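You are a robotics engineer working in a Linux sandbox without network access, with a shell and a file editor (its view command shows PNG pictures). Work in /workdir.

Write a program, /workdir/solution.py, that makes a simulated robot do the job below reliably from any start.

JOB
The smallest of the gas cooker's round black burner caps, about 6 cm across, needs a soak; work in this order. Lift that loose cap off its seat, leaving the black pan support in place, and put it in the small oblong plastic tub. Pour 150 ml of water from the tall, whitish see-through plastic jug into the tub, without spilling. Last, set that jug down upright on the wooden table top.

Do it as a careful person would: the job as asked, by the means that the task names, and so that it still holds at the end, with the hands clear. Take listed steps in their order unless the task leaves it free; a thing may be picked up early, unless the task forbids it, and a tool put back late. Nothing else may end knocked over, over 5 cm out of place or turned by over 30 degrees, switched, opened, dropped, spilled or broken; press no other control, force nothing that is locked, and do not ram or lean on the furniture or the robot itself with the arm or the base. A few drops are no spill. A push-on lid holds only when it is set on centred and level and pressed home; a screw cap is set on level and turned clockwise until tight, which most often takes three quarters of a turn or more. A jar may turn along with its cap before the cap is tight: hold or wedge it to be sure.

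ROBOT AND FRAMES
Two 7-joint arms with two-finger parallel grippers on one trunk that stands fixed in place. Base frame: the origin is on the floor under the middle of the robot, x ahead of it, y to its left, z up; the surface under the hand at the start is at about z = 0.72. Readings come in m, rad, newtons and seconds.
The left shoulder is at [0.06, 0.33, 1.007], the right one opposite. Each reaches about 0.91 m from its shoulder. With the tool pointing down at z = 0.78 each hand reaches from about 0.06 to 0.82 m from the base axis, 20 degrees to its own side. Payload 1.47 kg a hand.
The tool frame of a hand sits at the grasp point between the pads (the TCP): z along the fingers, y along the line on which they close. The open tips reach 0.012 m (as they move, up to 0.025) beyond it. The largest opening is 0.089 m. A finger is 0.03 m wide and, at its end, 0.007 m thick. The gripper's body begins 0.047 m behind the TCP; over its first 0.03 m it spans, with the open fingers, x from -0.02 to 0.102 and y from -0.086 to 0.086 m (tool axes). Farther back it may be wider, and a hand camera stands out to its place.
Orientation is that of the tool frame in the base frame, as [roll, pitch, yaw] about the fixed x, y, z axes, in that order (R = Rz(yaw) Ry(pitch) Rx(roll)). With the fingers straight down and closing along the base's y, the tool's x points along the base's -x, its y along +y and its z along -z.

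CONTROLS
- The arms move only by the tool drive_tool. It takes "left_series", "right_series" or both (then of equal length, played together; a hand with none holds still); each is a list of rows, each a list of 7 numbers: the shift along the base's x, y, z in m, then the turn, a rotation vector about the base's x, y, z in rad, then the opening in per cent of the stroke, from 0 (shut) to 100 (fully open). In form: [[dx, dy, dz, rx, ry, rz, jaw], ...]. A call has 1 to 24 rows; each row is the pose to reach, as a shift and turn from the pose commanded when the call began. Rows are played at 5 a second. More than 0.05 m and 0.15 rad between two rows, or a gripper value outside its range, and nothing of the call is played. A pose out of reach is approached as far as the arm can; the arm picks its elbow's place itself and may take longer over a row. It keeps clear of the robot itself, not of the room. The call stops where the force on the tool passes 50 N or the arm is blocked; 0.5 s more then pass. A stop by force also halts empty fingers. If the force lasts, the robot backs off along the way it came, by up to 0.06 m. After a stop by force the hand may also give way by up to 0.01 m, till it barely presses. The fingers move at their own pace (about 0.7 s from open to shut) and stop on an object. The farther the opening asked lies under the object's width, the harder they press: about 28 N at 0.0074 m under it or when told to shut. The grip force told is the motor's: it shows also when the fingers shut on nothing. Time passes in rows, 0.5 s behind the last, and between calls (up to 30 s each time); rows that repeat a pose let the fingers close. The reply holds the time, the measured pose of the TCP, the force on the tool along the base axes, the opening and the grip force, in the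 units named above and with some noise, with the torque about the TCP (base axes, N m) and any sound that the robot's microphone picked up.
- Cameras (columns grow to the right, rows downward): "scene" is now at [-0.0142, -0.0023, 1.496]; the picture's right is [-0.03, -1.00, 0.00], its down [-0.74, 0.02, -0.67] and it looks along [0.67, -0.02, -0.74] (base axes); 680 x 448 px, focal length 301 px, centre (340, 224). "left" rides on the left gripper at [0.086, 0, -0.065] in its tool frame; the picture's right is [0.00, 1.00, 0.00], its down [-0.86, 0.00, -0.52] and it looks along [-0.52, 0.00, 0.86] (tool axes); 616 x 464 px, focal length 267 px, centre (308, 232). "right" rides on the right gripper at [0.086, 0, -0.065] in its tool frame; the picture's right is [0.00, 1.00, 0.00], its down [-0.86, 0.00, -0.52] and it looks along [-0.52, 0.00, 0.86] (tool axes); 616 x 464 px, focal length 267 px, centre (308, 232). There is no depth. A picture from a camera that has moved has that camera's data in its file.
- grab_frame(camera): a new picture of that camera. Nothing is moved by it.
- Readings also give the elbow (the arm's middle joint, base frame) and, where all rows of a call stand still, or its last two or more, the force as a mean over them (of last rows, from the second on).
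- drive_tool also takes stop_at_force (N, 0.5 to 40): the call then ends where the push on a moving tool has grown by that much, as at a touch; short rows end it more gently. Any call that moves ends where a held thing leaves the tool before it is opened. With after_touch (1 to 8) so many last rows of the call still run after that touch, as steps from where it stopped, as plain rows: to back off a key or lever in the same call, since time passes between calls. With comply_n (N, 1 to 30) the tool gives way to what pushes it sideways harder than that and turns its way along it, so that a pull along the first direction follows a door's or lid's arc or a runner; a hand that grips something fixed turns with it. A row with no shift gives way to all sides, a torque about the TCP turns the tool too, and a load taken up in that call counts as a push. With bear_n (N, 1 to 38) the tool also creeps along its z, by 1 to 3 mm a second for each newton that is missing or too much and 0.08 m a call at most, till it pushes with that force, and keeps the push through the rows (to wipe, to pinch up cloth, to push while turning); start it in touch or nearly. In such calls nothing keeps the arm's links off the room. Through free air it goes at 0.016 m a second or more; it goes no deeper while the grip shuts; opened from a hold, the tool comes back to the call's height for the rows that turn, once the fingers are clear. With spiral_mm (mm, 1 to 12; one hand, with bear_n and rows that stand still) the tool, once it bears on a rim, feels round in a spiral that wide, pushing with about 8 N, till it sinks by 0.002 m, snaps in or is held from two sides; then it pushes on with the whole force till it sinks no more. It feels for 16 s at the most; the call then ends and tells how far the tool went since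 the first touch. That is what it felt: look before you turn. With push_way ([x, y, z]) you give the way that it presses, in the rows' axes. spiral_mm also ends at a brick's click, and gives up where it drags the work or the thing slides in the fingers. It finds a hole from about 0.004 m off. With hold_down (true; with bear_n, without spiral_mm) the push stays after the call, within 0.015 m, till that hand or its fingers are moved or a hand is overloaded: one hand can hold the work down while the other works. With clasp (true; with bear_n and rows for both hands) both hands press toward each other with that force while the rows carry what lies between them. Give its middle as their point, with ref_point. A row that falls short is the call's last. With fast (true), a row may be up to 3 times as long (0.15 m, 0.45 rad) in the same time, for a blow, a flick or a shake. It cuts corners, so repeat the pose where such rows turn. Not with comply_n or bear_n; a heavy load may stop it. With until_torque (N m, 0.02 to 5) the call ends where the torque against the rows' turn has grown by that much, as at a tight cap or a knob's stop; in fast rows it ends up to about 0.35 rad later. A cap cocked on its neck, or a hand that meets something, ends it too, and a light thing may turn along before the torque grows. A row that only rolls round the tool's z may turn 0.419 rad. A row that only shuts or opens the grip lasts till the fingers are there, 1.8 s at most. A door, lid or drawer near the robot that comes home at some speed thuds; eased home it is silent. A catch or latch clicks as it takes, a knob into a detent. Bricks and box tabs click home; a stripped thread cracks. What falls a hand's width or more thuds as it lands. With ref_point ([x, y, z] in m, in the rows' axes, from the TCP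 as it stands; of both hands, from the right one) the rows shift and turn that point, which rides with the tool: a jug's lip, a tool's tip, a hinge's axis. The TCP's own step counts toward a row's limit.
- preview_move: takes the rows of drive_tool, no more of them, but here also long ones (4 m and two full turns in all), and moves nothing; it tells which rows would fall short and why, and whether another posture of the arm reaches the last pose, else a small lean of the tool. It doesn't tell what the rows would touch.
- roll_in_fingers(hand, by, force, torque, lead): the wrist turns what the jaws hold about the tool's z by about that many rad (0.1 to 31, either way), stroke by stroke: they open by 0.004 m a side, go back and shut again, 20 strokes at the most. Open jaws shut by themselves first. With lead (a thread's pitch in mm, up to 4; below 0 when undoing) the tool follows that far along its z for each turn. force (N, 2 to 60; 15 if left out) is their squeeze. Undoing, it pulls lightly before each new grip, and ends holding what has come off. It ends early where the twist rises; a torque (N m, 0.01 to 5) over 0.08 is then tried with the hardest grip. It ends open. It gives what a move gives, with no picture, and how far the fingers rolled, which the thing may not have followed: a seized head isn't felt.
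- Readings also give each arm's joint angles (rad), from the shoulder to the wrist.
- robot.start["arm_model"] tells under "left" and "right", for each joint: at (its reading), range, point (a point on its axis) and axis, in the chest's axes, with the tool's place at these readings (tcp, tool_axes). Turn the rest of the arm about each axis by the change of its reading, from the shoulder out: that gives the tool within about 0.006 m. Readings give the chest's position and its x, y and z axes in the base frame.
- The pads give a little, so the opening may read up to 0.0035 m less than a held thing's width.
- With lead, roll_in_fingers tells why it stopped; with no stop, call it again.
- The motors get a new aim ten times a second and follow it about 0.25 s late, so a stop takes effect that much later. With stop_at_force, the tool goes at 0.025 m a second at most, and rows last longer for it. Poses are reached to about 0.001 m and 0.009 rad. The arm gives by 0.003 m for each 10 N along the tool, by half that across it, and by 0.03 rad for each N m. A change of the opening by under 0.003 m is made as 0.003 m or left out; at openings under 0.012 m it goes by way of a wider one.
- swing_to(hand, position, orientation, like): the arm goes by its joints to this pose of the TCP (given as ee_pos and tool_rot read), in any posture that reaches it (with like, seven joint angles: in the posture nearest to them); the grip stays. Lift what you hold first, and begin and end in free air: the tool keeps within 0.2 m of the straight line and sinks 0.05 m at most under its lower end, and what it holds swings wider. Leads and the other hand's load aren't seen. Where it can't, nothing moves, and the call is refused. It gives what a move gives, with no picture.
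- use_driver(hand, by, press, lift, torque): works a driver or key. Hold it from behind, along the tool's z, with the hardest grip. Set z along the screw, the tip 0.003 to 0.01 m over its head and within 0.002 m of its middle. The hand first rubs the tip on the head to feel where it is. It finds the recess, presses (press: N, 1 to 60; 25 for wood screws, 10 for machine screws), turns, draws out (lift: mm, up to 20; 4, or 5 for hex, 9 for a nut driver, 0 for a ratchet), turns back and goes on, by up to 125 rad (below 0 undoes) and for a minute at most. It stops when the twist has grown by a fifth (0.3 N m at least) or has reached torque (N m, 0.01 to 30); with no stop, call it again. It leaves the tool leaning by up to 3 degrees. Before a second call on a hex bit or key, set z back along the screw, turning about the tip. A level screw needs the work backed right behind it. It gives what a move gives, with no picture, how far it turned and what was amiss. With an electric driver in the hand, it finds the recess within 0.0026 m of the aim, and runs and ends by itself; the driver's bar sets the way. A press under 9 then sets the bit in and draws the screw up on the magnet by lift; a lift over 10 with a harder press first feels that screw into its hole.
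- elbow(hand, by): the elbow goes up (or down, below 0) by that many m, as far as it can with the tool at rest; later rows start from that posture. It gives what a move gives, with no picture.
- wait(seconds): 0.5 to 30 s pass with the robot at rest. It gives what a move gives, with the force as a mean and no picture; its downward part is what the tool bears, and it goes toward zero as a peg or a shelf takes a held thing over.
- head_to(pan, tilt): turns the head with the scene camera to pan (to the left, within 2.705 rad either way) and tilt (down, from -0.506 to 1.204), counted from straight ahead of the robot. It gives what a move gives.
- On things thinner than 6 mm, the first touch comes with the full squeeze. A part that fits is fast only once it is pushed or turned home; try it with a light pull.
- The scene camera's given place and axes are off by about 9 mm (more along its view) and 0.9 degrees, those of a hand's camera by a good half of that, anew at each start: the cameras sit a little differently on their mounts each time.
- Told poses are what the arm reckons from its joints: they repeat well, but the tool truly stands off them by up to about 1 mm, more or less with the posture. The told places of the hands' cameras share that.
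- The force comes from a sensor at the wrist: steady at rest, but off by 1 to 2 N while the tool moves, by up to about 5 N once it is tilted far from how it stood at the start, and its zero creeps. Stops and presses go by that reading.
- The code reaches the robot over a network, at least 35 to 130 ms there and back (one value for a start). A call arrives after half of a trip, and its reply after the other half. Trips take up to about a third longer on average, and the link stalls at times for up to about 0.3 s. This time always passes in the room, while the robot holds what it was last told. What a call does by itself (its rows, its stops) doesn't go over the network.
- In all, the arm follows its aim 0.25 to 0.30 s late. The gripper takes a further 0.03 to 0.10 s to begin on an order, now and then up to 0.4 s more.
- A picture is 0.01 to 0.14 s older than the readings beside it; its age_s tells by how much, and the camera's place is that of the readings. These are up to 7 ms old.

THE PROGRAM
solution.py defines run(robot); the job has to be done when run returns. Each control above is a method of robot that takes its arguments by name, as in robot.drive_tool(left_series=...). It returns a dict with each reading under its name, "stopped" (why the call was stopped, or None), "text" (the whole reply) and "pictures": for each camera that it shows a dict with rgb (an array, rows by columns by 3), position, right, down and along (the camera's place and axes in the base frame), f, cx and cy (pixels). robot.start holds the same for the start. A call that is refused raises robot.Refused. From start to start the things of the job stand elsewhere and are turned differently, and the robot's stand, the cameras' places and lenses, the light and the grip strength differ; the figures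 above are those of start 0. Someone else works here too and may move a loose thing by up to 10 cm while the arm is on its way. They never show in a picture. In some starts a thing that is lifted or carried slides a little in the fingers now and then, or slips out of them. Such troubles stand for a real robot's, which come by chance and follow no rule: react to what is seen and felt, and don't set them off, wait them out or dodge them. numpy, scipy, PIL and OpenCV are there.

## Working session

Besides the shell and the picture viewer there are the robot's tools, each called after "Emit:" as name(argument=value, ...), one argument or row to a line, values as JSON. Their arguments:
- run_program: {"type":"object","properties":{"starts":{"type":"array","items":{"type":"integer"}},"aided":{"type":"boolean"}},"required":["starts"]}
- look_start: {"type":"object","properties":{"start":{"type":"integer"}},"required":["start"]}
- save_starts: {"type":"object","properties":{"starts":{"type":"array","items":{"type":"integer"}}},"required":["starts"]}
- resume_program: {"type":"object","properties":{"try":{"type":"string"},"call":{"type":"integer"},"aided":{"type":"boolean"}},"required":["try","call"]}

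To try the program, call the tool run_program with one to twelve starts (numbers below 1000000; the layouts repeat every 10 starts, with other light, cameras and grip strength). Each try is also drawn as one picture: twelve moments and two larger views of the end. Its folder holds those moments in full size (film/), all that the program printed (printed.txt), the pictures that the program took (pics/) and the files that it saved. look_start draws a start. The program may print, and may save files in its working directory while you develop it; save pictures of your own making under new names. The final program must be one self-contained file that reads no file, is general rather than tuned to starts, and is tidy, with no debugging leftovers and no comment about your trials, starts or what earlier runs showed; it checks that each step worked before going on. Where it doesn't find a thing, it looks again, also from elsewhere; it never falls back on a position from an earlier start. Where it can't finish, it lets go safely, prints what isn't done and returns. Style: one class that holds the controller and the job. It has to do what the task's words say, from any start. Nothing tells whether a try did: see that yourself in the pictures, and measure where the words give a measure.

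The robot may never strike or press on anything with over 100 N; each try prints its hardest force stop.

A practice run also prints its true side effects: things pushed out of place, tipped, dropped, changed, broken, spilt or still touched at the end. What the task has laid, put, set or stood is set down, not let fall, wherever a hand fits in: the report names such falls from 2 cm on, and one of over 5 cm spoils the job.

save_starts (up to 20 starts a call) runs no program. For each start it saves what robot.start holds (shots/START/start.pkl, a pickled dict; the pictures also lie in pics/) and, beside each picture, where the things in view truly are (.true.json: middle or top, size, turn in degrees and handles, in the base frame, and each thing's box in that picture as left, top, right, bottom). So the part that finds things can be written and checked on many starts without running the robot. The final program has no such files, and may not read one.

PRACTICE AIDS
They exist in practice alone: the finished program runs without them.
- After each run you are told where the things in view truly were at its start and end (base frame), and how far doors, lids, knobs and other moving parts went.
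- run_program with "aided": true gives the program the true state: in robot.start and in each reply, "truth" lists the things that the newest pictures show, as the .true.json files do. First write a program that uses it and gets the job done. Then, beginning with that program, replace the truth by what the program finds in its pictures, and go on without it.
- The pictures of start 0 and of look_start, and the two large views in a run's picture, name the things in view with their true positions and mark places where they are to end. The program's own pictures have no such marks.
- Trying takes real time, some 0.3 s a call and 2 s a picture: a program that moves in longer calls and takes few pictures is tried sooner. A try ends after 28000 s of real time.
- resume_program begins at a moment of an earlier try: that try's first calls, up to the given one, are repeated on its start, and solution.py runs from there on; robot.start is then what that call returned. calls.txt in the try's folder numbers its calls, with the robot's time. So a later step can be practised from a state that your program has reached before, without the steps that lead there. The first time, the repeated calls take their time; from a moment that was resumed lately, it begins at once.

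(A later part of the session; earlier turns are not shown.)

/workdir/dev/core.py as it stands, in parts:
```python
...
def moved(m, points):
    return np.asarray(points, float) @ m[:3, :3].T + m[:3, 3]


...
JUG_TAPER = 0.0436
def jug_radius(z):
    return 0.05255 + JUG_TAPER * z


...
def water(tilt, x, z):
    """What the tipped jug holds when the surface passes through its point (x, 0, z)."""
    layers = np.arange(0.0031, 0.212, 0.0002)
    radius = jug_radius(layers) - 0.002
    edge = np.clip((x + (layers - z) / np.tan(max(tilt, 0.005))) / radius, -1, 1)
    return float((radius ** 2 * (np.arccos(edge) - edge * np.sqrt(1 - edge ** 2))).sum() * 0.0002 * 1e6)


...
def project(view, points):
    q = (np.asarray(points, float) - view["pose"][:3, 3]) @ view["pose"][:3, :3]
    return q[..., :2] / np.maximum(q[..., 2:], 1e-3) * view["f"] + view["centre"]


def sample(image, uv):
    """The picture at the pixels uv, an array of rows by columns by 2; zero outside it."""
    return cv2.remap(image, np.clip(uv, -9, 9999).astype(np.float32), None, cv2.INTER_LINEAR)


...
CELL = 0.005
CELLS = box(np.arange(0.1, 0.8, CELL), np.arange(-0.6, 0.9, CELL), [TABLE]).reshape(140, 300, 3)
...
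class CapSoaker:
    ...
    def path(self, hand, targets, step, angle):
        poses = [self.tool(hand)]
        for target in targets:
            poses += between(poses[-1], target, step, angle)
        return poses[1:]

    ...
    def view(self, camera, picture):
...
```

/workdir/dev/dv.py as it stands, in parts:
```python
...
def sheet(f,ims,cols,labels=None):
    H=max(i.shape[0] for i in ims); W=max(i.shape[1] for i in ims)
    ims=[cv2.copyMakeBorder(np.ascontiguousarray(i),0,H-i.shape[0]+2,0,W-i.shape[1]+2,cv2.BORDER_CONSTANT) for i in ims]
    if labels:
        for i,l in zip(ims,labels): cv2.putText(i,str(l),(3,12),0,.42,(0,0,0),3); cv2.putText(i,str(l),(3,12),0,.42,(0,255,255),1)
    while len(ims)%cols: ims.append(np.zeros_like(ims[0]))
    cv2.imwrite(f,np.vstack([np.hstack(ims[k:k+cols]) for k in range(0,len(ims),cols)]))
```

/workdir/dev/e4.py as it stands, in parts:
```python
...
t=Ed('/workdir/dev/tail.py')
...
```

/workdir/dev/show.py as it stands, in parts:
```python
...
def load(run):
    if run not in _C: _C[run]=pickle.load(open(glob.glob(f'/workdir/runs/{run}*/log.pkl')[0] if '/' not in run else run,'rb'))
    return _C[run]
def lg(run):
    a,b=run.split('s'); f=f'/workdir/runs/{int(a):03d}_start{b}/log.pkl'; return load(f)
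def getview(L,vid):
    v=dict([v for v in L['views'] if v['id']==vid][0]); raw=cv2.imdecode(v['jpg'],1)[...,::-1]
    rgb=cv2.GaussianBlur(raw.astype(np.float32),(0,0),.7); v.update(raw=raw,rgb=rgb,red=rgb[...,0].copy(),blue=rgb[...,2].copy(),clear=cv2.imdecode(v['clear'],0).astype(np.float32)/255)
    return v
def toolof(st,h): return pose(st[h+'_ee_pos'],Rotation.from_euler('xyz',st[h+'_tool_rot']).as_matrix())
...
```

View /workdir/dev/m.png

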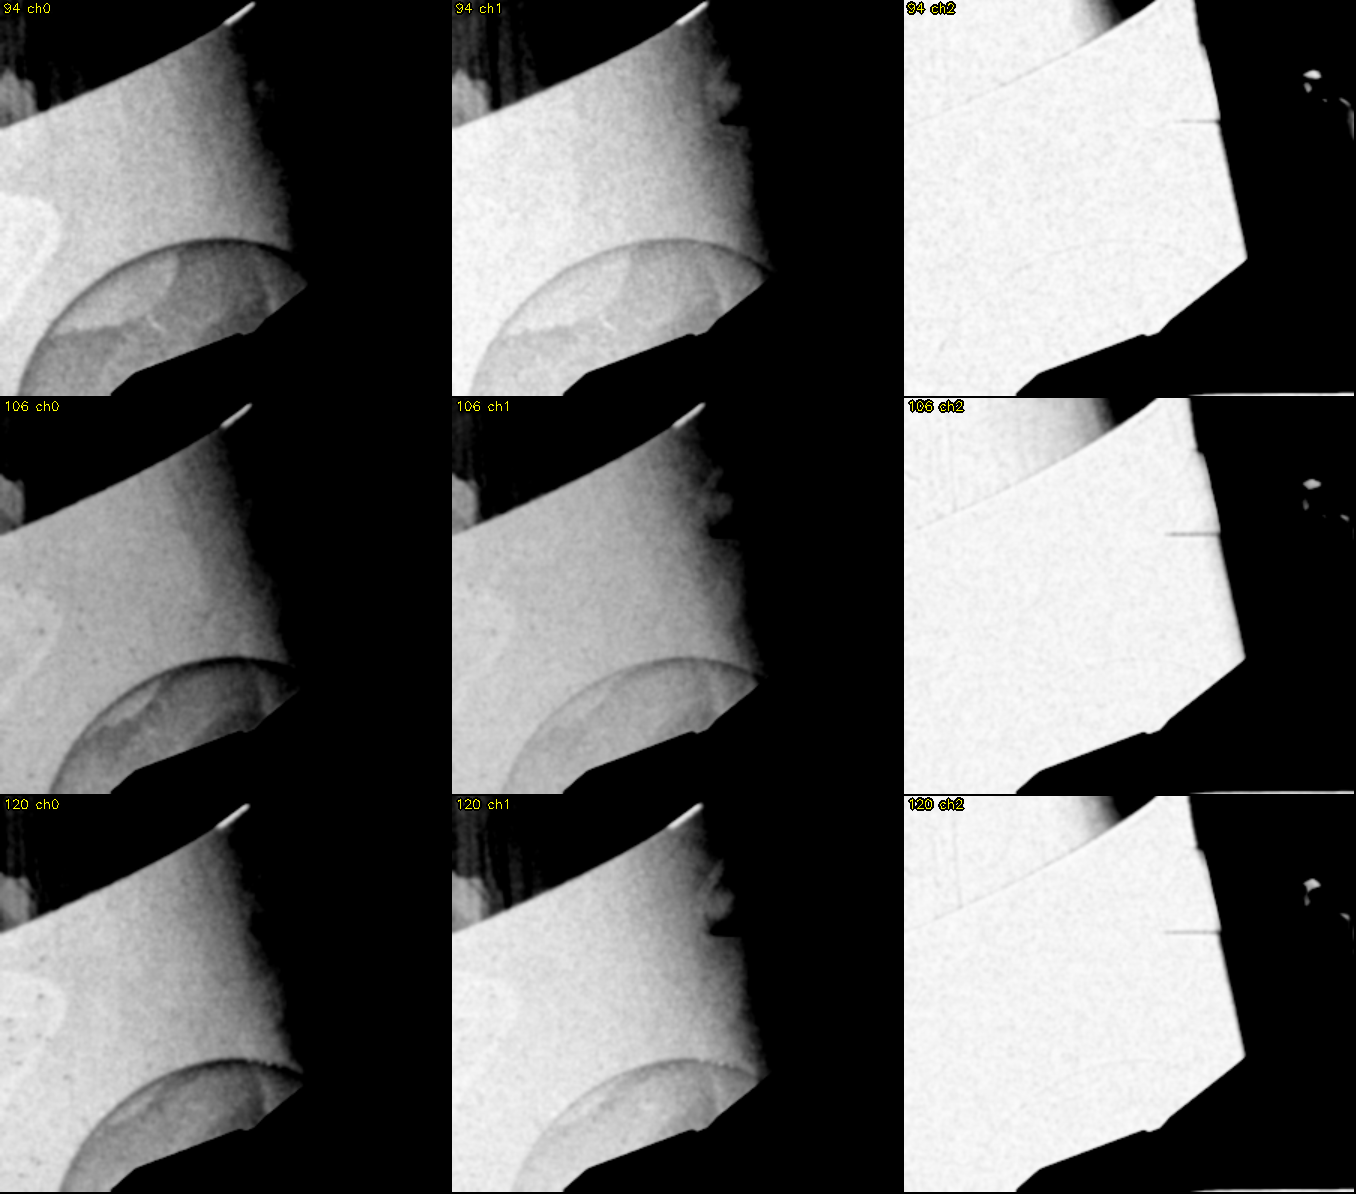

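```bash
cd /workdir && cat > dev/t_line.py <<'EOF'
import sys; sys.path.insert(0,'dev')
from show import *
import show
def profile(view,jug,grey):
    levels, inset, up = np.arange(-0.02, 0.16, 0.0002)[:, None], 0.0043, jug[2, :3]
    away = (jug[:3, 3] - view["pose"][:3, 3]) @ jug[:3, :3]
    angles = np.arctan2(away[1], away[0]) + np.linspace(-0.7, 1.4, 81)
    slope = -(up[0] * np.cos(angles) + up[1] * np.sin(angles)) / up[2]
    z = (levels + (jug_radius(0) - inset) * slope) / (1 - JUG_TAPER * slope)
    radius = jug_radius(z) - inset
    uv = project(view, moved(jug, np.stack([radius * np.cos(angles), radius * np.sin(angles), z], -1)))
    strip = sample(grey, uv)
    wall = cv2.erode(np.float32(grey > 0.8 * np.percentile(strip, 80)), np.ones((9, 9), np.uint8), borderValue=0)
    clear = (cv2.erode(sample(wall, uv), np.ones((21, 1), np.uint8)) > 0.99) & (z > 0.005)
    dip = cv2.GaussianBlur(strip, (1, 41), 8) - cv2.GaussianBlur(strip, (1, 11), 2)
    score = (np.clip(dip, -1, 3) * clear).sum(1) / np.maximum(clear.sum(1), 30)
    volumes = np.array([water(np.arccos(up[2]), 0.0, level) for level in levels[:, 0]])
    return volumes,score,clear.sum(1)
import pickle
D=[]
for f in sorted(glob.glob('runs/0*/log.pkl')):
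    if int(f[5:8])<9: continue
    L=pickle.load(open(f,'rb'))
    ev={}
    for e in L['events']:
        if e[0]=='water': ev.setdefault(e[1],[]).append(e)
    ids=[v['id'] for v in L['views']]
    for vid,es in ev.items():
        k=int(vid.split('_')[0])
        vs=[getview(L,'%d_left'%i) for i in range(k,k+len(es)+1) if '%d_left'%i in ids]
        D.append((f[5:-8],vid,[v['raw'] for v in vs],{k:vs[0][k] for k in('pose','f','centre')},es[-1][2:]))
        v=vs[0]; rgb=np.mean([v['rgb'] for v in vs[:2]],0); jug,r,lo,hi=es[-1][2:]
        out=[]
        for g in (rgb.mean(2),rgb[...,0].copy()):
            vol,sc,n=profile(v,jug,g); w=(vol>lo)&(vol<hi); s=sc*w; i=s.argmax()
            other=(np.abs(np.arange(len(sc))-i)>20)
            out.append('%5.0f s%.2f 2nd %.2f/%.2f n%d'%(vol[i],s[i],(s*other).max(),(sc*other*(vol>100)*(vol<600)).max(),n[i]))
        print(f[5:-8],vid,len(vs),'%s'%(None if r is None else round(r)),' | '.join(out))
pickle.dump(D,open('dev/water_set.pkl','wb'))
EOF
python3 dev/t_line.py
```

```text
009_start4 76_left 2 309   309 s0.88 2nd 0.04/0.11 n68 |   309 s1.17 2nd 0.05/0.11 n68
009_start4 86_left 2 180   180 s0.84 2nd 0.03/0.09 n64 |   180 s1.16 2nd 0.03/0.08 n64
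009_start4 96_left 2 162   162 s0.75 2nd 0.13/0.13 n64 |   162 s1.06 2nd 0.12/0.12 n64
009_start5 73_left 2 360   360 s1.66 2nd 0.10/0.14 n61 |   360 s2.09 2nd 0.11/0.16 n61
009_start5 83_left 2 231   231 s1.27 2nd 0.03/0.12 n57 |   230 s1.64 2nd 0.02/0.12 n57
009_start5 93_left 2 215   215 s1.31 2nd 0.06/0.15 n57 |   215 s1.72 2nd 0.03/0.20 n57
009_start5 102_left 2 212   212 s1.31 2nd 0.08/0.12 n57 |   212 s1.59 2nd 0.09/0.13 n57
009_start6 75_left 2 340   340 s1.04 2nd 0.03/0.09 n64 |   340 s1.43 2nd 0.02/0.09 n64
009_start6 85_left 2 205   205 s0.89 2nd 0.00/0.15 n60 |   203 s1.20 2nd 0.00/0.16 n60
009_start6 95_left 2 189   189 s0.84 2nd 0.00/0.09 n60 |   189 s1.14 2nd 0.00/0.10 n60
009_start7 75_left 2 417   417 s1.15 2nd 0.03/0.05 n47 |   417 s1.63 2nd 0.03/0.06 n47
009_start7 85_left 2 282   282 s1.01 2nd 0.00/0.04 n55 |   281 s1.41 2nd 0.00/0.06 n55
009_start7 95_left 2 262   262 s1.04 2nd 0.00/0.06 n54 |   262 s1.43 2nd 0.00/0.06 n54
009_start8 73_left 2 359   359 s1.10 2nd 0.04/0.17 n50 |   358 s1.59 2nd 0.06/0.20 n50
009_start8 83_left 2 228   228 s0.86 2nd 0.00/0.13 n53 |   228 s1.27 2nd 0.00/0.16 n53
009_start8 92_left 2 220   220 s0.91 2nd 0.00/0.16 n53 |   220 s1.33 2nd 0.00/0.20 n53
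009_start8 101_left 2 216   216 s0.93 2nd 0.00/0.13 n53 |   216 s1.31 2nd 0.00/0.17 n53
009_start8 110_left 2 211   211 s0.97 2nd 0.00/0.14 n53 |   210 s1.33 2nd 0.02/0.14 n53
009_start9 76_left 2 407   407 s1.22 2nd 0.04/0.06 n39 |   407 s1.75 2nd 0.04/0.06 n39
009_start9 86_left 2 287   287 s1.13 2nd 0.00/0.05 n45 |   287 s1.62 2nd 0.00/0.05 n45
009_start9 96_left 2 261   261 s1.01 2nd 0.00/0.06 n46 |   259 s1.46 2nd 0.00/0.08 n47
010_start3 71_left 2 381   381 s0.68 2nd 0.08/0.08 n60 |   381 s0.95 2nd 0.05/0.10 n60
010_start3 81_left 2 247   247 s0.60 2nd 0.00/0.08 n60 |   247 s0.81 2nd 0.00/0.09 n60
010_start3 90_left 2 238   238 s0.61 2nd 0.00/0.08 n60 |   238 s0.82 2nd 0.00/0.08 n60
010_start3 99_left 2 233   233 s0.52 2nd 0.00/0.05 n60 |   233 s0.78 2nd 0.00/0.06 n60
013_start30 75_left 2 344   344 s0.67 2nd 0.02/0.03 n60 |   342 s1.14 2nd 0.02/0.04 n60
013_start30 85_left 2 220   220 s0.68 2nd -0.00/0.05 n57 |   219 s1.03 2nd -0.00/0.08 n57
013_start30 95_left 2 194   194 s0.63 2nd 0.03/0.03 n56 |   192 s0.97 2nd 0.05/0.05 n56
013_start31 74_left 2 407   407 s1.24 2nd 0.04/0.06 n70 |   407 s1.67 2nd 0.02/0.05 n70
013_start31 84_left 2 281   281 s1.13 2nd -0.00/0.04 n67 |   281 s1.53 2nd -0.00/0.04 n67
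013_start31 93_left 2 262   262 s1.20 2nd -0.00/0.09 n66 |   262 s1.60 2nd -0.00/0.10 n66
013_start31 102_left 2 254   254 s1.15 2nd -0.00/0.07 n66 |   252 s1.54 2nd -0.00/0.05 n66
013_start33 75_left 2 405   405 s0.80 2nd 0.04/0.07 n64 |   405 s1.07 2nd 0.03/0.07 n64
013_start33 85_left 6 None   279 s0.10 2nd 0.03/0.05 n61 |   279 s0.06 2nd 0.03/0.07 n61
013_start33 99_left 2 254   254 s0.80 2nd 0.09/0.09 n60 |   252 s1.15 2nd 0.09/0.09 n60
013_start34 77_left 2 417   417 s0.51 2nd 0.02/0.04 n67 |   417 s0.73 2nd 0.01/0.04 n67
013_start34 87_left 2 294   294 s0.48 2nd -0.00/0.04 n64 |   294 s0.63 2nd -0.00/0.04 n64
013_start34 97_left 2 262   262 s0.46 2nd 0.00/0.04 n63 |   262 s0.59 2nd -0.00/0.06 n63
013_start35 74_left 2 396   396 s1.44 2nd 0.02/0.07 n54 |   396 s2.13 2nd 0.05/0.08 n54
013_start35 84_left 2 274   274 s1.16 2nd 0.03/0.10 n50 |   274 s1.76 2nd 0.00/0.20 n50
013_start35 94_left 2 254   254 s0.88 2nd -0.00/0.09 n49 |   252 s1.57 2nd -0.00/0.10 n49
013_start35 103_left 2 243   243 s0.97 2nd -0.00/0.08 n49 |   243 s1.74 2nd -0.00/0.18 n49
013_start36 74_left 2 330   330 s1.00 2nd 0.04/0.06 n62 |   328 s1.42 2nd 0.00/0.08 n62
013_start36 84_left 2 193   193 s0.76 2nd 0.04/0.10 n58 |   192 s1.08 2nd 0.02/0.09 n58
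013_start36 94_left 2 180   180 s0.84 2nd 0.01/0.09 n58 |   178 s1.23 2nd 0.00/0.10 n58
013_start37 76_left 2 421   421 s1.94 2nd 0.05/0.16 n40 |   421 s2.34 2nd 0.06/0.22 n40
013_start37 86_left 2 294   294 s1.66 2nd 0.00/0.13 n45 |   292 s2.05 2nd 0.00/0.17 n45
013_start37 95_left 2 287   287 s1.41 2nd 0.00/0.22 n45 |   286 s1.77 2nd 0.00/0.22 n45
013_start37 104_left 2 277   277 s1.48 2nd 0.00/0.17 n45 |   277 s1.83 2nd 0.00/0.18 n45
013_start37 113_left 2 267   267 s1.49 2nd 0.00/0.18 n46 |   267 s1.79 2nd 0.00/0.21 n46
013_start38 75_left 2 354   354 s1.09 2nd 0.06/0.06 n58 |   354 s1.50 2nd 0.07/0.09 n58
013_start38 85_left 2 228   228 s1.04 2nd 0.04/0.11 n57 |   228 s1.45 2nd 0.03/0.12 n57
013_start38 94_left 2 216   216 s1.03 2nd 0.01/0.15 n50 |   216 s1.36 2nd 0.03/0.15 n50
013_start38 103_left 2 208   208 s1.11 2nd 0.04/0.10 n50 |   208 s1.51 2nd 0.00/0.10 n50
013_start39 110_left 2 330   330 s0.61 2nd 0.04/0.06 n60 |   328 s0.87 2nd 0.04/0.05 n60
013_start39 120_left 6 None   208 s0.41 2nd 0.03/0.05 n56 |   210 s0.23 2nd 0.01/0.04 n56
013_start39 134_left 2 195   195 s0.60 2nd 0.05/0.06 n55 |   195 s0.69 2nd 0.04/0.05 n55
013_start39 144_left 2 181   181 s0.55 2nd 0.03/0.03 n42 |   181 s0.79 2nd 0.02/0.04 n41
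016_start32 106_left 2 377   377 s2.36 2nd 0.05/0.09 n50 |   379 s2.65 2nd 0.03/0.13 n50
016_start32 116_left 2 249   249 s2.07 2nd 0.00/0.09 n56 |   249 s2.52 2nd 0.00/0.12 n56
016_start32 126_left 2 231   231 s2.15 2nd 0.03/0.12 n56 |   231 s2.45 2nd 0.04/0.15 n56
016_start32 135_left 2 229   229 s2.12 2nd 0.04/0.13 n55 |   229 s2.46 2nd 0.04/0.16 n55
016_start38 75_left 2 354   354 s1.15 2nd 0.01/0.09 n57 |   354 s1.55 2nd 0.01/0.13 n57
016_start38 85_left 2 228   228 s1.09 2nd 0.00/0.10 n56 |   228 s1.53 2nd 0.01/0.13 n56
016_start38 95_left 2 202   202 s0.95 2nd 0.03/0.10 n56 |   202 s1.28 2nd 0.02/0.12 n56
016_start39 95_left 6 None   339 s0.08 2nd 0.03/0.03 n59 |   342 s0.05 2nd 0.03/0.04 n59
016_start39 109_left 2 202   202 s0.87 2nd 0.04/0.08 n55 |   200 s1.29 2nd 0.04/0.09 n55
016_start39 119_left 6 None   183 s0.45 2nd 0.01/0.07 n53 |   185 s0.29 2nd 0.01/0.05 n53
016_start40 75_left 2 423   423 s0.45 2nd 0.03/0.08 n51 |   423 s0.70 2nd 0.04/0.09 n51
016_start40 85_left 2 294   294 s0.76 2nd 0.00/0.11 n52 |   292 s1.15 2nd 0.00/0.16 n52
016_start40 95_left 5 274   274 s0.43 2nd -0.00/0.09 n52 |   272 s0.65 2nd 0.00/0.12 n51
016_start42 122_left 2 422   422 s2.12 2nd 0.04/0.07 n59 |   422 s2.57 2nd 0.06/0.08 n59
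016_start42 132_left 2 299   299 s1.96 2nd 0.00/0.17 n61 |   298 s2.39 2nd 0.00/0.21 n61
016_start42 142_left 2 269   269 s1.52 2nd 0.00/0.14 n60 |   267 s2.00 2nd 0.00/0.21 n60
016_start44 78_left 2 403   403 s0.75 2nd 0.08/0.09 n56 |   401 s1.04 2nd 0.08/0.08 n56
016_start44 88_left 4 276   276 s0.38 2nd 0.07/0.15 n59 |   276 s0.52 2nd 0.06/0.15 n59
016_start44 100_left 2 257   257 s0.61 2nd 0.09/0.14 n59 |   257 s0.88 2nd 0.09/0.14 n59
016_start45 74_left 2 393   393 s1.30 2nd 0.04/0.06 n65 |   393 s1.81 2nd 0.01/0.06 n65
016_start45 84_left 2 264   264 s1.10 2nd 0.00/0.08 n62 |   264 s1.63 2nd 0.00/0.09 n62
016_start45 94_left 2 244   244 s1.02 2nd 0.06/0.07 n61 |   244 s1.54 2nd 0.08/0.09 n61
016_start46 76_left 2 347   347 s1.71 2nd 0.04/0.05 n63 |   347 s2.29 2nd 0.06/0.06 n63
016_start46 86_left 2 206   206 s1.51 2nd 0.00/0.12 n59 |   206 s2.04 2nd 0.00/0.14 n59
016_start46 95_left 2 200   200 s1.57 2nd 0.02/0.09 n59 |   199 s1.93 2nd 0.02/0.09 n59
016_start47 94_left 2 354   354 s0.80 2nd 0.01/0.04 n64 |   354 s1.28 2nd 0.02/0.07 n64
016_start47 104_left 2 233   233 s0.76 2nd 0.00/0.06 n61 |   233 s1.16 2nd 0.00/0.08 n61
016_start47 114_left 2 207   207 s0.72 2nd -0.00/0.05 n60 |   207 s1.04 2nd -0.00/0.08 n60
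016_start49 78_left 2 363   363 s1.58 2nd 0.03/0.04 n59 |   361 s2.20 2nd 0.02/0.07 n59
016_start49 88_left 2 233   233 s1.46 2nd 0.02/0.16 n59 |   233 s1.99 2nd 0.00/0.15 n59
016_start49 130_left 2 234   234 s1.33 2nd 0.00/0.08 n66 |   234 s1.79 2nd 0.00/0.08 n66
016_start49 139_left 2 222   222 s1.28 2nd 0.03/0.16 n63 |   222 s1.71 2nd 0.01/0.15 n63
016_start49 148_left 2 216   216 s1.21 2nd -0.00/0.08 n63 |   216 s1.71 2nd -0.00/0.08 n63
019_start106 181_left 2 315   315 s0.89 2nd 0.05/0.08 n52 |   313 s1.26 2nd 0.04/0.08 n52
019_start106 191_left 2 189   189 s0.94 2nd 0.00/0.11 n48 |   189 s1.40 2nd 0.00/0.14 n48
019_start106 202_left 2 167   167 s0.85 2nd 0.13/0.13 n47 |   167 s1.19 2nd 0.16/0.17 n47
019_start107 94_left 4 361   359 s0.39 2nd 0.01/0.07 n64 |   359 s0.65 2nd 0.00/0.08 n64
019_start107 106_left 6 None   226 s0.37 2nd 0.01/0.05 n60 |   226 s0.83 2nd -0.00/0.05 n60
019_start107 120_left 6 None   192 s0.09 2nd -0.00/0.06 n58 |   192 s0.20 2nd 0.00/0.05 n58
```

```bash
cd /workdir && cat > dev/t_sat.py <<'EOF'
import sys; sys.path.insert(0,'dev')
from show import *
D=pickle.load(open('dev/water_set.pkl','rb'))
ims=[];labs=[]
for run,vid,raws,v,e in D:
    if e[1] is None and '107' not in run or vid=='120_left':
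        m=np.mean([r.astype(np.float32) for r in raws],0)
        print(run,vid,np.median(m[330:400,40:180],(0,1)),[(r[330:400,40:180]>=253).mean((0,1)).round(2) for r in raws[:1]], [r[330:400,40:180].reshape(-1,3).max(0) for r in raws])
        m=cv2.GaussianBlur(m,(0,0),1)
        for c in range(3):
            md=np.median(m[330:400,40:180,c])
            g=np.clip((m[220:,:300,c]-md+7)*22,0,255).astype(np.uint8); ims.append(cv2.resize(np.dstack([g]*3),None,fx=1,fy=1)); labs.append('%s %s ch%d'%(run,vid,c))
sheet('dev/m.png',ims,3,labs)
EOF
python3 dev/t_sat.py
```

```text
013_start33 85_left [254.     252.8333 254.3333] [array([0.91, 0.92, 0.91])] [array([255, 255, 255], dtype=uint8), array([255, 255, 255], dtype=uint8), array([255, 255, 255], dtype=uint8), array([255, 255, 255], dtype=uint8), array([255, 255, 255], dtype=uint8), array([255, 255, 255], dtype=uint8)]
013_start39 120_left [254.5    252.3333 254.5   ] [array([0.97, 0.54, 0.98])] [array([255, 255, 255], dtype=uint8), array([255, 255, 255], dtype=uint8), array([255, 255, 255], dtype=uint8), array([255, 255, 255], dtype=uint8), array([255, 255, 255], dtype=uint8), array([255, 255, 255], dtype=uint8)]
016_start39 95_left [253.     248.3333 254.1667] [array([0.98, 0.77, 0.98])] [array([255, 255, 255], dtype=uint8), array([255, 255, 255], dtype=uint8), array([255, 253, 255], dtype=uint8), array([255, 255, 255], dtype=uint8), array([255, 255, 255], dtype=uint8), array([255, 241, 255], dtype=uint8)]
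016_start39 119_left [254.5 251.  254.5] [array([0.96, 0.44, 0.98])] [array([255, 255, 255], dtype=uint8), array([255, 255, 255], dtype=uint8), array([255, 255, 255], dtype=uint8), array([255, 255, 255], dtype=uint8), array([255, 255, 255], dtype=uint8), array([255, 255, 255], dtype=uint8)]
019_start107 120_left [250.3333 252.5    254.5   ] [array([0.92, 0.94, 0.94])] [array([255, 255, 255], dtype=uint8), array([255, 255, 255], dtype=uint8), array([255, 255, 255], dtype=uint8), array([255, 255, 255], dtype=uint8), array([255, 255, 255], dtype=uint8), array([252, 255, 255], dtype=uint8)]
```

View /workdir/dev/m.png

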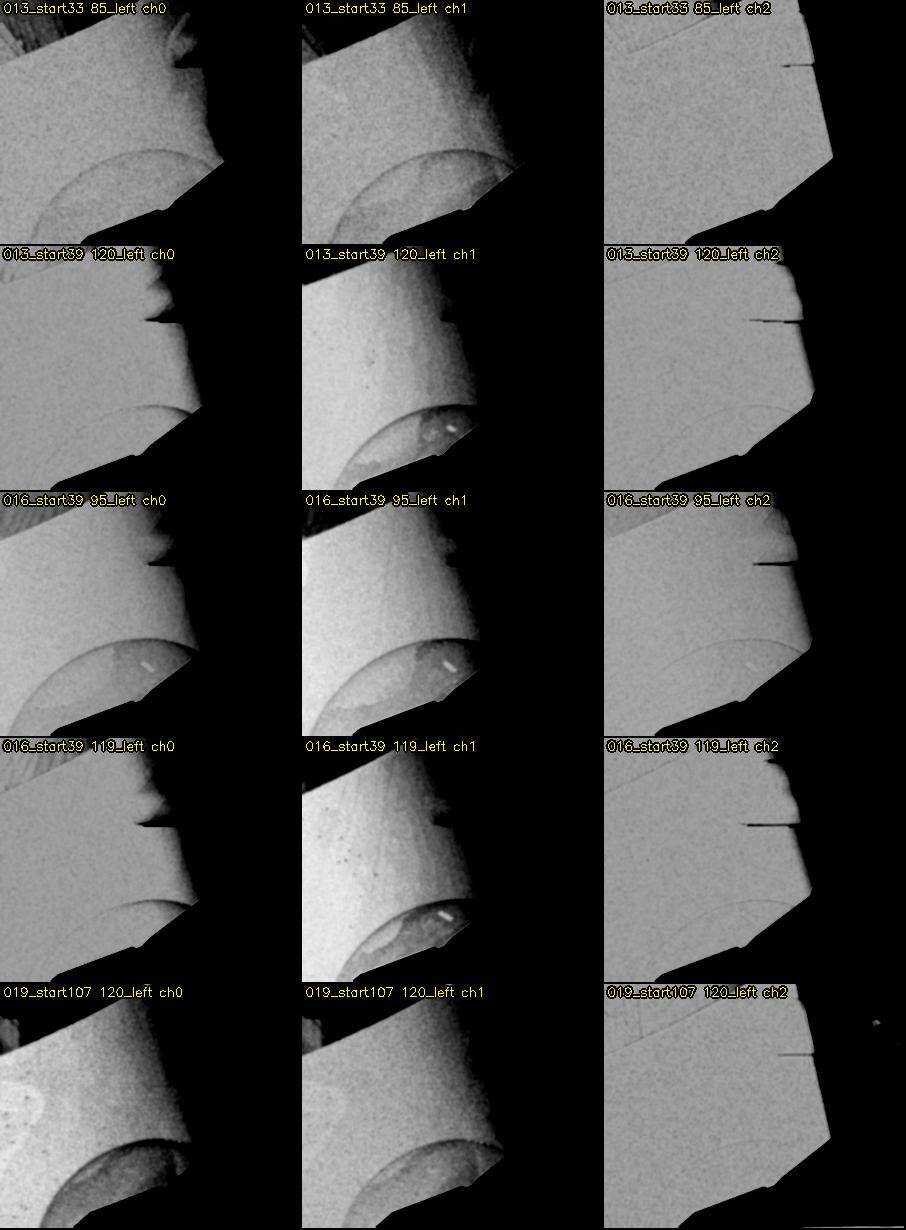

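```bash
cd /workdir && cat > dev/t_line2.py <<'EOF'
import sys; sys.path.insert(0,'dev')
from show import *
exec(open('dev/t_line.py').read().split('import pickle')[0].split('import show')[1])
D=pickle.load(open('dev/water_set.pkl','rb'))
R=[]
for run,vid,raws,v,(jug,r,lo,hi) in D:
    out=[]
    for n in sorted({2,len(raws)}):
        rgb=np.mean([cv2.GaussianBlur(x.astype(np.float32),(0,0),.7) for x in raws[:n]],0)
        vol,sc,cn=profile(v,jug,rgb.min(2)); w=(vol>lo)&(vol<hi); s=sc*w; i=s.argmax()
        other=(np.abs(np.arange(len(sc))-i)>20)
        out.append((n,round(vol[i]),round(float(s[i]),2),round(float((s*other).max()),2),round(float((sc*other*(vol>100)*(vol<600)).max()),2)))
    R.append((out[0][2],run,vid,r and round(r),out))
for r in sorted(R)[:14]: print(r)
print('max 2nd',max(r[4][0][3] for r in R),max(r[4][0][4] for r in R),'diff',np.abs([r[3]-r[4][-1][1] for r in R if r[3]]).max())
EOF
python3 dev/t_line2.py
```

```text
(0.15, '016_start39', '95_left', None, [(2, 337, 0.15, 0.03, 0.04), (6, 328, 0.55, 0.0, 0.04)])
(0.17, '013_start33', '85_left', None, [(2, 279, 0.17, 0.03, 0.05), (6, 281, 0.46, 0.0, 0.05)])
(0.2, '019_start107', '120_left', None, [(2, 193, 0.2, 0.0, 0.06), (6, 189, 0.69, 0.0, 0.03)])
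(0.46, '016_start44', '88_left', 276, [(2, 276, 0.46, 0.08, 0.13), (4, 276, 0.56, 0.04, 0.08)])
(0.5, '013_start34', '97_left', 262, [(2, 262, 0.5, -0.0, 0.03)])
(0.52, '013_start34', '87_left', 294, [(2, 294, 0.52, -0.0, 0.06)])
(0.52, '016_start40', '75_left', 423, [(2, 423, 0.52, 0.03, 0.1)])
(0.52, '016_start40', '95_left', 274, [(2, 274, 0.52, -0.0, 0.12), (5, 274, 0.61, -0.0, 0.08)])
(0.56, '010_start3', '99_left', 233, [(2, 233, 0.56, 0.0, 0.07)])
(0.56, '013_start34', '77_left', 417, [(2, 417, 0.56, 0.02, 0.06)])
(0.6, '010_start3', '81_left', 247, [(2, 247, 0.6, 0.0, 0.07)])
(0.61, '010_start3', '90_left', 238, [(2, 238, 0.61, 0.0, 0.09)])
(0.65, '019_start107', '94_left', 361, [(2, 359, 0.65, 0.0, 0.08), (4, 359, 0.84, 0.03, 0.06)])
(0.66, '010_start3', '71_left', 381, [(2, 381, 0.66, 0.1, 0.1)])
max 2nd 0.16 0.23 diff 2
```

```bash
cd /workdir && cat > dev/t_grips.py <<'EOF'
import sys,glob,pickle,re,numpy as np
for f in sorted(glob.glob('runs/0*/log.pkl')):
    if int(f[5:8])<int(sys.argv[1]): continue
    L=pickle.load(open(f,'rb')); C=L['calls']; out=[]
    held=None
    for n,name,k,r,dt in C:
        for h in ('left','right'):
            rows=k.get(h+'_series') if name=='drive_tool' else None
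            if rows is None: continue
            o=r[h+'_opening']; F=r[h+'_finger_force']; p=r[h+'_ee_pos']
            if held is None and len(rows)==1 and rows[0][6]==0 and 0.056<o<0.073:
                held=(h,n,r['clock'],np.array(p))
            elif held and held[0]==h:
                z=held[3][2]; kind='table' if z<0.78 else 'hob' if z<0.833 else 'seat'
                if any(x[6]>0 for x in rows):
                    out.append('%s(%.4f) ok %.0fs'%(kind,z,r['clock']-held[2])); held=None
                elif o<0.056:
                    out.append('%s(%.4f) LOST@%d %.1fs dz%.0f dxy%.0f'%(kind,z,n,r['clock']-held[2],(p[2]-z)*1e3,np.linalg.norm(p[:2]-held[3][:2])*1e3)); held=None
    print(f[5:-8],' | '.join(out))
EOF
python3 dev/t_grips.py 5
```

```text
005_start0 
005_start1 
005_start3 
006_start0 seat(0.8430) ok 21s
006_start5 seat(0.8413) ok 18s
007_start0 seat(0.8420) ok 18s
007_start1 seat(0.8412) ok 20s
007_start2 
007_start6 
008_start1 
009_start2 seat(0.8409) ok 20s | table(0.7421) LOST@68 6.7s dz137 dxy0 | table(0.7411) LOST@125 30.4s dz138 dxy135
009_start3 seat(0.8438) LOST@102 56.2s dz171 dxy420
009_start4 seat(0.8414) ok 45s
009_start5 seat(0.8417) ok 18s
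009_start6 seat(0.8376) ok 48s
009_start7 seat(0.8412) ok 45s
009_start8 seat(0.8431) ok 18s
009_start9 seat(0.8424) ok 45s
010_start0 
010_start1 
010_start2 seat(0.8384) LOST@29 4.6s dz41 dxy97
010_start3 seat(0.8409) ok 20s
010_start4 
010_start5 
010_start6 
010_start7 
010_start8 
010_start9 
011_start10 
011_start11 seat(0.8406) ok 18s
011_start15 seat(0.8415) ok 14s
011_start16 seat(0.8370) ok 8s
011_start18 seat(0.8420) ok 8s
012_start20 seat(0.8416) ok 16s | seat(0.8452) ok 18s | hob(0.8270) LOST@117 11.6s dz55 dxy62
012_start21 seat(0.8403) ok 17s | table(0.7402) LOST@55 3.7s dz107 dxy0
012_start22 seat(0.8396) LOST@29 5.1s dz43 dxy85 | hob(0.8262) ok 17s | seat(0.8430) LOST@122 6.6s dz39 dxy296 | table(0.7403) LOST@157 2.4s dz53 dxy0 | table(0.7404) LOST@179 2.2s dz53 dxy0
012_start25 seat(0.8423) ok 16s | seat(0.8439) ok 16s
012_start26 seat(0.8366) ok 18s
012_start28 seat(0.8400) ok 16s
013_start30 seat(0.8385) ok 22s
013_start31 seat(0.8412) ok 23s
013_start33 seat(0.8410) ok 22s
013_start34 seat(0.8409) ok 48s
013_start35 seat(0.8416) ok 21s
013_start36 seat(0.8375) ok 23s
013_start37 seat(0.8406) ok 46s
013_start38 seat(0.8420) ok 22s
013_start39 seat(0.8411) LOST@29 1.8s dz40 dxy0 | seat(0.8402) ok 64s
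014_start39 
015_start39 
016_start32 seat(0.8398) ok 21s | table(0.7408) ok 18s
016_start38 seat(0.8424) ok 23s
016_start39 seat(0.8403) LOST@29 1.6s dz40 dxy0 | seat(0.8402) ok 48s
016_start40 seat(0.8415) ok 22s
016_start42 seat(0.8404) ok 22s | table(0.7408) LOST@62 1.8s dz43 dxy0 | table(0.7407) ok 13s
016_start44 seat(0.8415) ok 46s
016_start45 seat(0.8416) ok 20s
016_start46 seat(0.8365) ok 45s
016_start47 seat(0.8412) LOST@29 2.2s dz39 dxy1 | seat(0.8405) ok 45s
016_start49 seat(0.8415) ok 47s
017_start50 seat(0.8407) ok 16s | seat(0.8412) ok 17s | hob(0.8265) LOST@96 5.0s dz54 dxy0 | hob(0.8267) LOST@117 7.8s dz-15 dxy211 | table(0.7405) LOST@155 1.6s dz42 dxy1
017_start51 seat(0.8410) ok 17s
017_start52 seat(0.8390) ok 17s | hob(0.8259) LOST@91 7.4s dz19 dxy182
017_start53 seat(0.8409) ok 17s | seat(0.8426) ok 17s | seat(0.8420) ok 17s
017_start54 seat(0.8404) ok 18s | hob(0.8269) ok 19s | table(0.7408) LOST@125 3.9s dz89 dxy1
017_start55 seat(0.8422) ok 16s | seat(0.8455) ok 17s | table(0.7409) LOST@96 9.0s dz140 dxy1
017_start56 seat(0.8375) ok 17s | seat(0.8418) ok 17s | seat(0.8374) ok 19s
017_start57 seat(0.8398) ok 17s | table(0.7404) LOST@53 2.2s dz52 dxy0 | table(0.7402) ok 17s
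019_start106 seat(0.8367) LOST@31 5.0s dz63 dxy78 | hob(0.8267) LOST@79 2.2s dz54 dxy1 | hob(0.8274) LOST@100 1.9s dz53 dxy0 | hob(0.8281) ok 22s
019_start107 seat(0.8410) LOST@29 2.1s dz40 dxy0 | seat(0.8405) ok 43s
```

```bash
cd /workdir && cat > dev/t_slide.py <<'EOF'
import sys; sys.path.insert(0,'dev')
from show import *
for f in sorted(glob.glob('runs/0*/log.pkl')):
    if int(f[5:8])<int(sys.argv[1]): continue
    L=pickle.load(open(f,'rb')); out=[]; last=None
    for v in L['views']:
        st=v['state']; t=v['truth'].get('small burner cap')
        for h in ('left','right'):
            if t and 0.058<st[h+'_opening']<0.07 and st[h+'_finger_force']>10:
                T=toolof(st,h); p=moved(np.linalg.inv(T),t['centre'])
                if np.linalg.norm(p)<0.04:
                    s='%s(%.0f,%.0f,%.1f t%s)'%(h[0],*(p*1e3),t.get('tilt'))
                    if s!=last: out.append('%.0fs:'%v['clock']+s)
                    last=s
    if out: print(f[5:-8],' '.join(out))
EOF
python3 dev/t_slide.py 9
```

```text
009_start2 41s:r(1,0,13.6 t1) 45s:r(1,0,13.9 t1) 45s:r(1,-0,13.9 t1) 84s:l(-0,1,16.6 t0) 118s:l(-0,0,15.1 t180) 120s:l(-0,-0,15.9 t180)
009_start3 37s:r(-1,-2,11.3 t0) 43s:r(0,0,12.3 t0) 45s:r(1,0,12.3 t0)
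009_start4 33s:r(1,-1,10.6 t0) 33s:r(1,-1,11.6 t0) 36s:r(0,-1,11.2 t0) 38s:r(1,0,11.2 t0) 40s:r(0,-1,11.2 t0) 51s:r(0,-0,11.2 t0) 64s:r(0,0,10.9 t0)
009_start5 35s:r(-1,-0,11.9 t0) 35s:r(-0,-1,11.9 t0) 39s:r(-1,0,12.1 t0)
009_start6 39s:r(-0,-0,7.2 t1) 72s:r(-0,0,7.3 t8)
009_start7 36s:r(2,1,10.2 t1) 40s:r(2,1,11.1 t1) 42s:r(2,1,11.0 t1) 55s:r(1,1,11.0 t1) 67s:r(2,-1,10.4 t0)
009_start8 34s:r(-0,-0,12.4 t1) 39s:r(-1,0,13.2 t1)
009_start9 36s:r(0,0,11.6 t0) 36s:r(1,-1,11.6 t0) 36s:r(1,-1,12.6 t0) 40s:r(0,-1,12.5 t0) 42s:r(-0,0,12.5 t0) 55s:r(1,-0,12.5 t0) 68s:r(0,1,12.2 t0) 68s:r(-0,-0,12.2 t0)
010_start3 37s:r(-1,-1,9.9 t0) 43s:r(0,1,10.9 t0)
013_start30 40s:r(-1,1,9.6 t0) 47s:r(-1,-1,9.4 t0) 47s:r(-1,-1,10.4 t0)
013_start31 43s:r(0,1,10.4 t0) 49s:r(-1,-0,10.7 t0)
013_start33 40s:r(-0,0,11.2 t0) 46s:r(-1,-0,11.2 t0)
013_start34 38s:r(-1,-0,10.9 t1) 41s:r(-1,-1,10.9 t1) 43s:r(-1,-1,10.7 t1) 71s:r(-1,-0,10.6 t0)
013_start35 43s:r(-1,-0,10.9 t1) 48s:r(-1,0,11.3 t0)
013_start36 40s:r(-1,1,7.0 t9) 48s:r(-1,-0,7.6 t9)
013_start37 42s:r(-2,-0,10.3 t0) 42s:r(-2,-1,10.3 t0) 45s:r(-2,-1,10.4 t0) 71s:r(-2,-1,14.7 t0)
013_start38 41s:r(-2,0,11.3 t0) 48s:r(-1,1,15.5 t0)
013_start39 63s:r(1,-0,9.6 t0) 63s:r(-0,-0,9.6 t0) 66s:r(-0,-0,9.7 t0) 70s:r(0,-0,9.6 t0) 71s:r(-0,-0,9.6 t0) 80s:r(-0,-0,9.7 t0) 83s:r(-0,-0,9.6 t0) 111s:r(-0,-0,9.7 t0)
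016_start32 43s:r(-1,-1,10.0 t3) 90s:l(-1,-1,15.4 t0) 98s:l(-0,0,15.5 t1)
016_start38 42s:r(-1,-0,16.9 t0) 49s:r(0,1,15.6 t0)
016_start39 63s:r(-1,0,10.6 t0) 63s:r(-1,-1,10.6 t0) 66s:r(-1,-0,10.4 t0) 82s:r(-1,-0,10.3 t0) 96s:r(-1,-0,9.6 t0)
016_start40 40s:r(-0,0,11.0 t0) 46s:r(-0,-0,15.7 t0)
016_start42 38s:r(-1,-0,10.5 t3) 112s:l(-1,0,15.4 t0) 116s:l(-2,-0,19.5 t4)
016_start44 42s:r(-1,-0,11.0 t0) 44s:r(0,0,10.7 t0) 48s:r(-0,0,10.7 t0) 60s:r(0,0,10.6 t0) 73s:r(-0,0,10.8 t0)
016_start45 40s:r(-1,-0,11.2 t0) 45s:r(-1,-0,11.1 t0) 45s:r(-1,0,12.1 t0)
016_start46 40s:r(-0,0,6.5 t8) 43s:r(-0,0,6.4 t8) 45s:r(-0,0,6.3 t8) 59s:r(-0,1,6.2 t8) 70s:r(-1,0,6.1 t8)
016_start47 65s:r(-1,-0,10.4 t0) 68s:r(-1,-0,10.5 t0) 84s:r(-1,0,10.5 t0) 95s:r(-3,-1,15.5 t0)
016_start49 40s:r(-0,-0,11.1 t1) 43s:r(-0,1,11.0 t1) 45s:r(-0,-0,11.0 t1) 46s:r(-0,1,11.0 t1) 58s:r(-1,-0,10.9 t1) 71s:r(-1,-0,15.3 t0)
019_start106 208s:r(0,-0,16.3 t177)
019_start107 62s:r(-1,0,10.3 t0) 65s:r(-1,0,10.4 t0) 80s:r(-1,0,10.3 t0) 90s:r(-1,0,9.9 t0) 90s:r(-0,0,9.9 t0)
```

```bash
cd /workdir && for s in 51 52 56; do echo == $s; grep -E "dropped|STOPPED|feel call|refine_cap  \(|! close|! hover" runs/017_start$s/dev.txt | cut -c1-190 | tail -8; done; cat > dev/t_room.py <<'EOF'
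import sys; sys.path.insert(0,'dev')
from show import *
ims=[];labs=[]
for r in sys.argv[1:]:
    L=lg(r); m=L['room']; im=np.dstack([np.clip(m*1500+60*(m>0),0,255).astype(np.uint8)]*3)
    im=cv2.resize(im,None,fx=2,fy=2,interpolation=cv2.INTER_NEAREST)
    tr=L['views'][0]['truth']
    for v in L['views'][:12]: tr={**v['truth'],**tr}
    for n,t in tr.items():
        p=(np.array(t['centre'][:2])-CELLS[0,0,:2])/CELL*2
        cv2.circle(im,(int(p[1]),int(p[0])),3,(0,0,255) if 'knob' in n else (0,255,0),-1)
    ims.append(np.ascontiguousarray(im[::-1,::-1])); labs.append(r)
sheet('dev/m.png',ims,2,labs)
EOF
python3 dev/t_room.py 17s50 17s51 17s52 17s56 17s54 17s55
```

```text
== 51
[ 101.1] ! hover RuntimeError('the right hand fell short of its aim') L[ 0.94 -1.16 -1.66  2.06  0.34  1.57 -1.72] R[ 0.44  0.51  0.1   1.9  -0.09  0.73 -0.08]
[ 116.4] < refine_cap  (0.5332 -0.0487 0.7198 y-0.0 t-0.0) cap [ 0.533 -0.049  0.725] y-18.0 t180 tub [0.28 tool [ 0.5199 -0.0943  0.8301]
[ 118.3] < refine_cap  (0.5287 -0.0267 0.7379 y-0.0 t-0.0) cap [ 0.533 -0.049  0.725] y-18.0 t180 tub [0.28 tool [ 0.5338 -0.0485  0.7907]
[ 119.6] < refine_cap  (0.5353 -0.0474 0.7224 y-0.0 t-0.0) cap [ 0.533 -0.049  0.725] y-18.0 t180 tub [0.28 tool [ 0.5282 -0.0268  0.7981]
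[ 121.8] ! hover RuntimeError('the right hand fell short of its aim') L[ 0.94 -1.16 -1.66  2.06  0.34  1.57 -1.72] R[ 0.47  0.5   0.09  1.91 -0.08  0.72 -0.09]
[ 137.0] < refine_cap  (0.5329 -0.0487 0.7198 y-0.0 t-0.0) cap [ 0.533 -0.049  0.725] y-18.0 t180 tub [0.28 tool [ 0.5196 -0.0943  0.8291]
[ 137.0] STOPPED 106 drive_tool stopped in row 3 (right hand): the force on the tool passed its limit at 50 N (the readings are from after the stop); the commanded pose is now the measured o
[ 138.7] ! hover RuntimeError('the right arm was stopped: stopped in row 3 (right hand): the force on the tool passed its limit at 50 N (the readings are from after the stop); the commanded 
== 52
[ 146.0] ! close_on_cap RuntimeError('the right hand fell short of its aim') L[ 0.93 -1.19 -1.64  2.07  0.31  1.55 -1.69] R[ 0.58  0.63  0.12  1.71 -0.12  0.78 -0.11]
[ 162.7] < refine_cap  (0.5297 0.0396 0.7177 y-0.0 t-0.0) cap [0.53  0.041 0.725] y114.0 t180 tub [0.447 0 tool [ 0.5204 -0.0004  0.8304]
[ 164.3] < refine_cap  (0.5313 0.0403 0.7205 y-0.0 t-0.0) cap [0.53  0.041 0.725] y114.0 t180 tub [0.447 0 tool [0.5298 0.0404 0.7906]
[ 165.6] STOPPED 120 drive_tool stopped in row 2 (right hand): the force on the tool passed its limit at 50 N (the readings are from after the stop); the commanded pose is now the measured o
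[ 166.7] ! close_on_cap RuntimeError('the right arm was stopped: stopped in row 2 (right hand): the force on the tool passed its limit at 50 N (the readings are from after the stop); the com
[ 182.3] < refine_cap  (0.5298 0.0394 0.7177 y-0.0 t-0.0) cap [0.53  0.041 0.725] y114.0 t180 tub [0.447 0 tool [ 0.5202 -0.0004  0.8302]
[ 184.0] < refine_cap  (0.5312 0.0404 0.7208 y-0.0 t-0.0) cap [0.53  0.041 0.725] y114.0 t180 tub [0.447 0 tool [0.5301 0.0412 0.7911]
[ 186.8] ! close_on_cap RuntimeError('the right hand fell short of its aim') L[ 0.93 -1.2  -1.64  2.07  0.31  1.55 -1.69] R[ 0.57  0.65  0.12  1.67 -0.12  0.81 -0.11]
== 56
[ 206.0] < refine_cap  (0.5691 -0.0613 0.7194 y-0.0 t-0.0) cap [ 0.568 -0.063  0.725] y119.0 t180 tub [0.49 tool [ 0.5602 -0.1045  0.8296]
[ 209.2] < refine_cap  (0.5712 -0.0628 0.7207 y-0.0 t-0.0) cap [ 0.568 -0.063  0.725] y119.0 t180 tub [0.49 tool [ 0.5684 -0.061   0.7859]
[ 210.7] > feel call 149 right (0.5712 -0.0628 0.7279 y-180.0 t-180.0)
[ 213.1] ! close_on_cap RuntimeError('the fingers met something beside the cap') L[ 0.96 -1.21 -1.64  2.05  0.3   1.57 -1.67] R[ 0.52  0.54 -0.05  1.75  0.04  0.86  0.45]
[ 227.3] < refine_cap  (0.5689 -0.0614 0.7190 y-0.0 t-0.0) cap [ 0.568 -0.063  0.725] y119.0 t180 tub [0.49 tool [ 0.5595 -0.105   0.8298]
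[ 230.2] < refine_cap  (0.5712 -0.0626 0.7203 y-0.0 t-0.0) cap [ 0.568 -0.063  0.725] y119.0 t180 tub [0.49 tool [ 0.5688 -0.0614  0.7857]
[ 231.7] > feel call 165 right (0.5712 -0.0626 0.7279 y-180.0 t-180.0)
[ 234.1] ! close_on_cap RuntimeError('the fingers met something beside the cap') L[ 0.96 -1.21 -1.64  2.05  0.3   1.57 -1.66] R[ 0.5   0.54 -0.02  1.76  0.03  0.86  0.46]Traceback (most recent call last):
  File "/workdir/dev/t_room.py", line 10, in <module>
    p=(np.array(t['centre'][:2])-CELLS[0,0,:2])/CELL*2
                ~^^^^^^^^^^
KeyError: 'centre'
```

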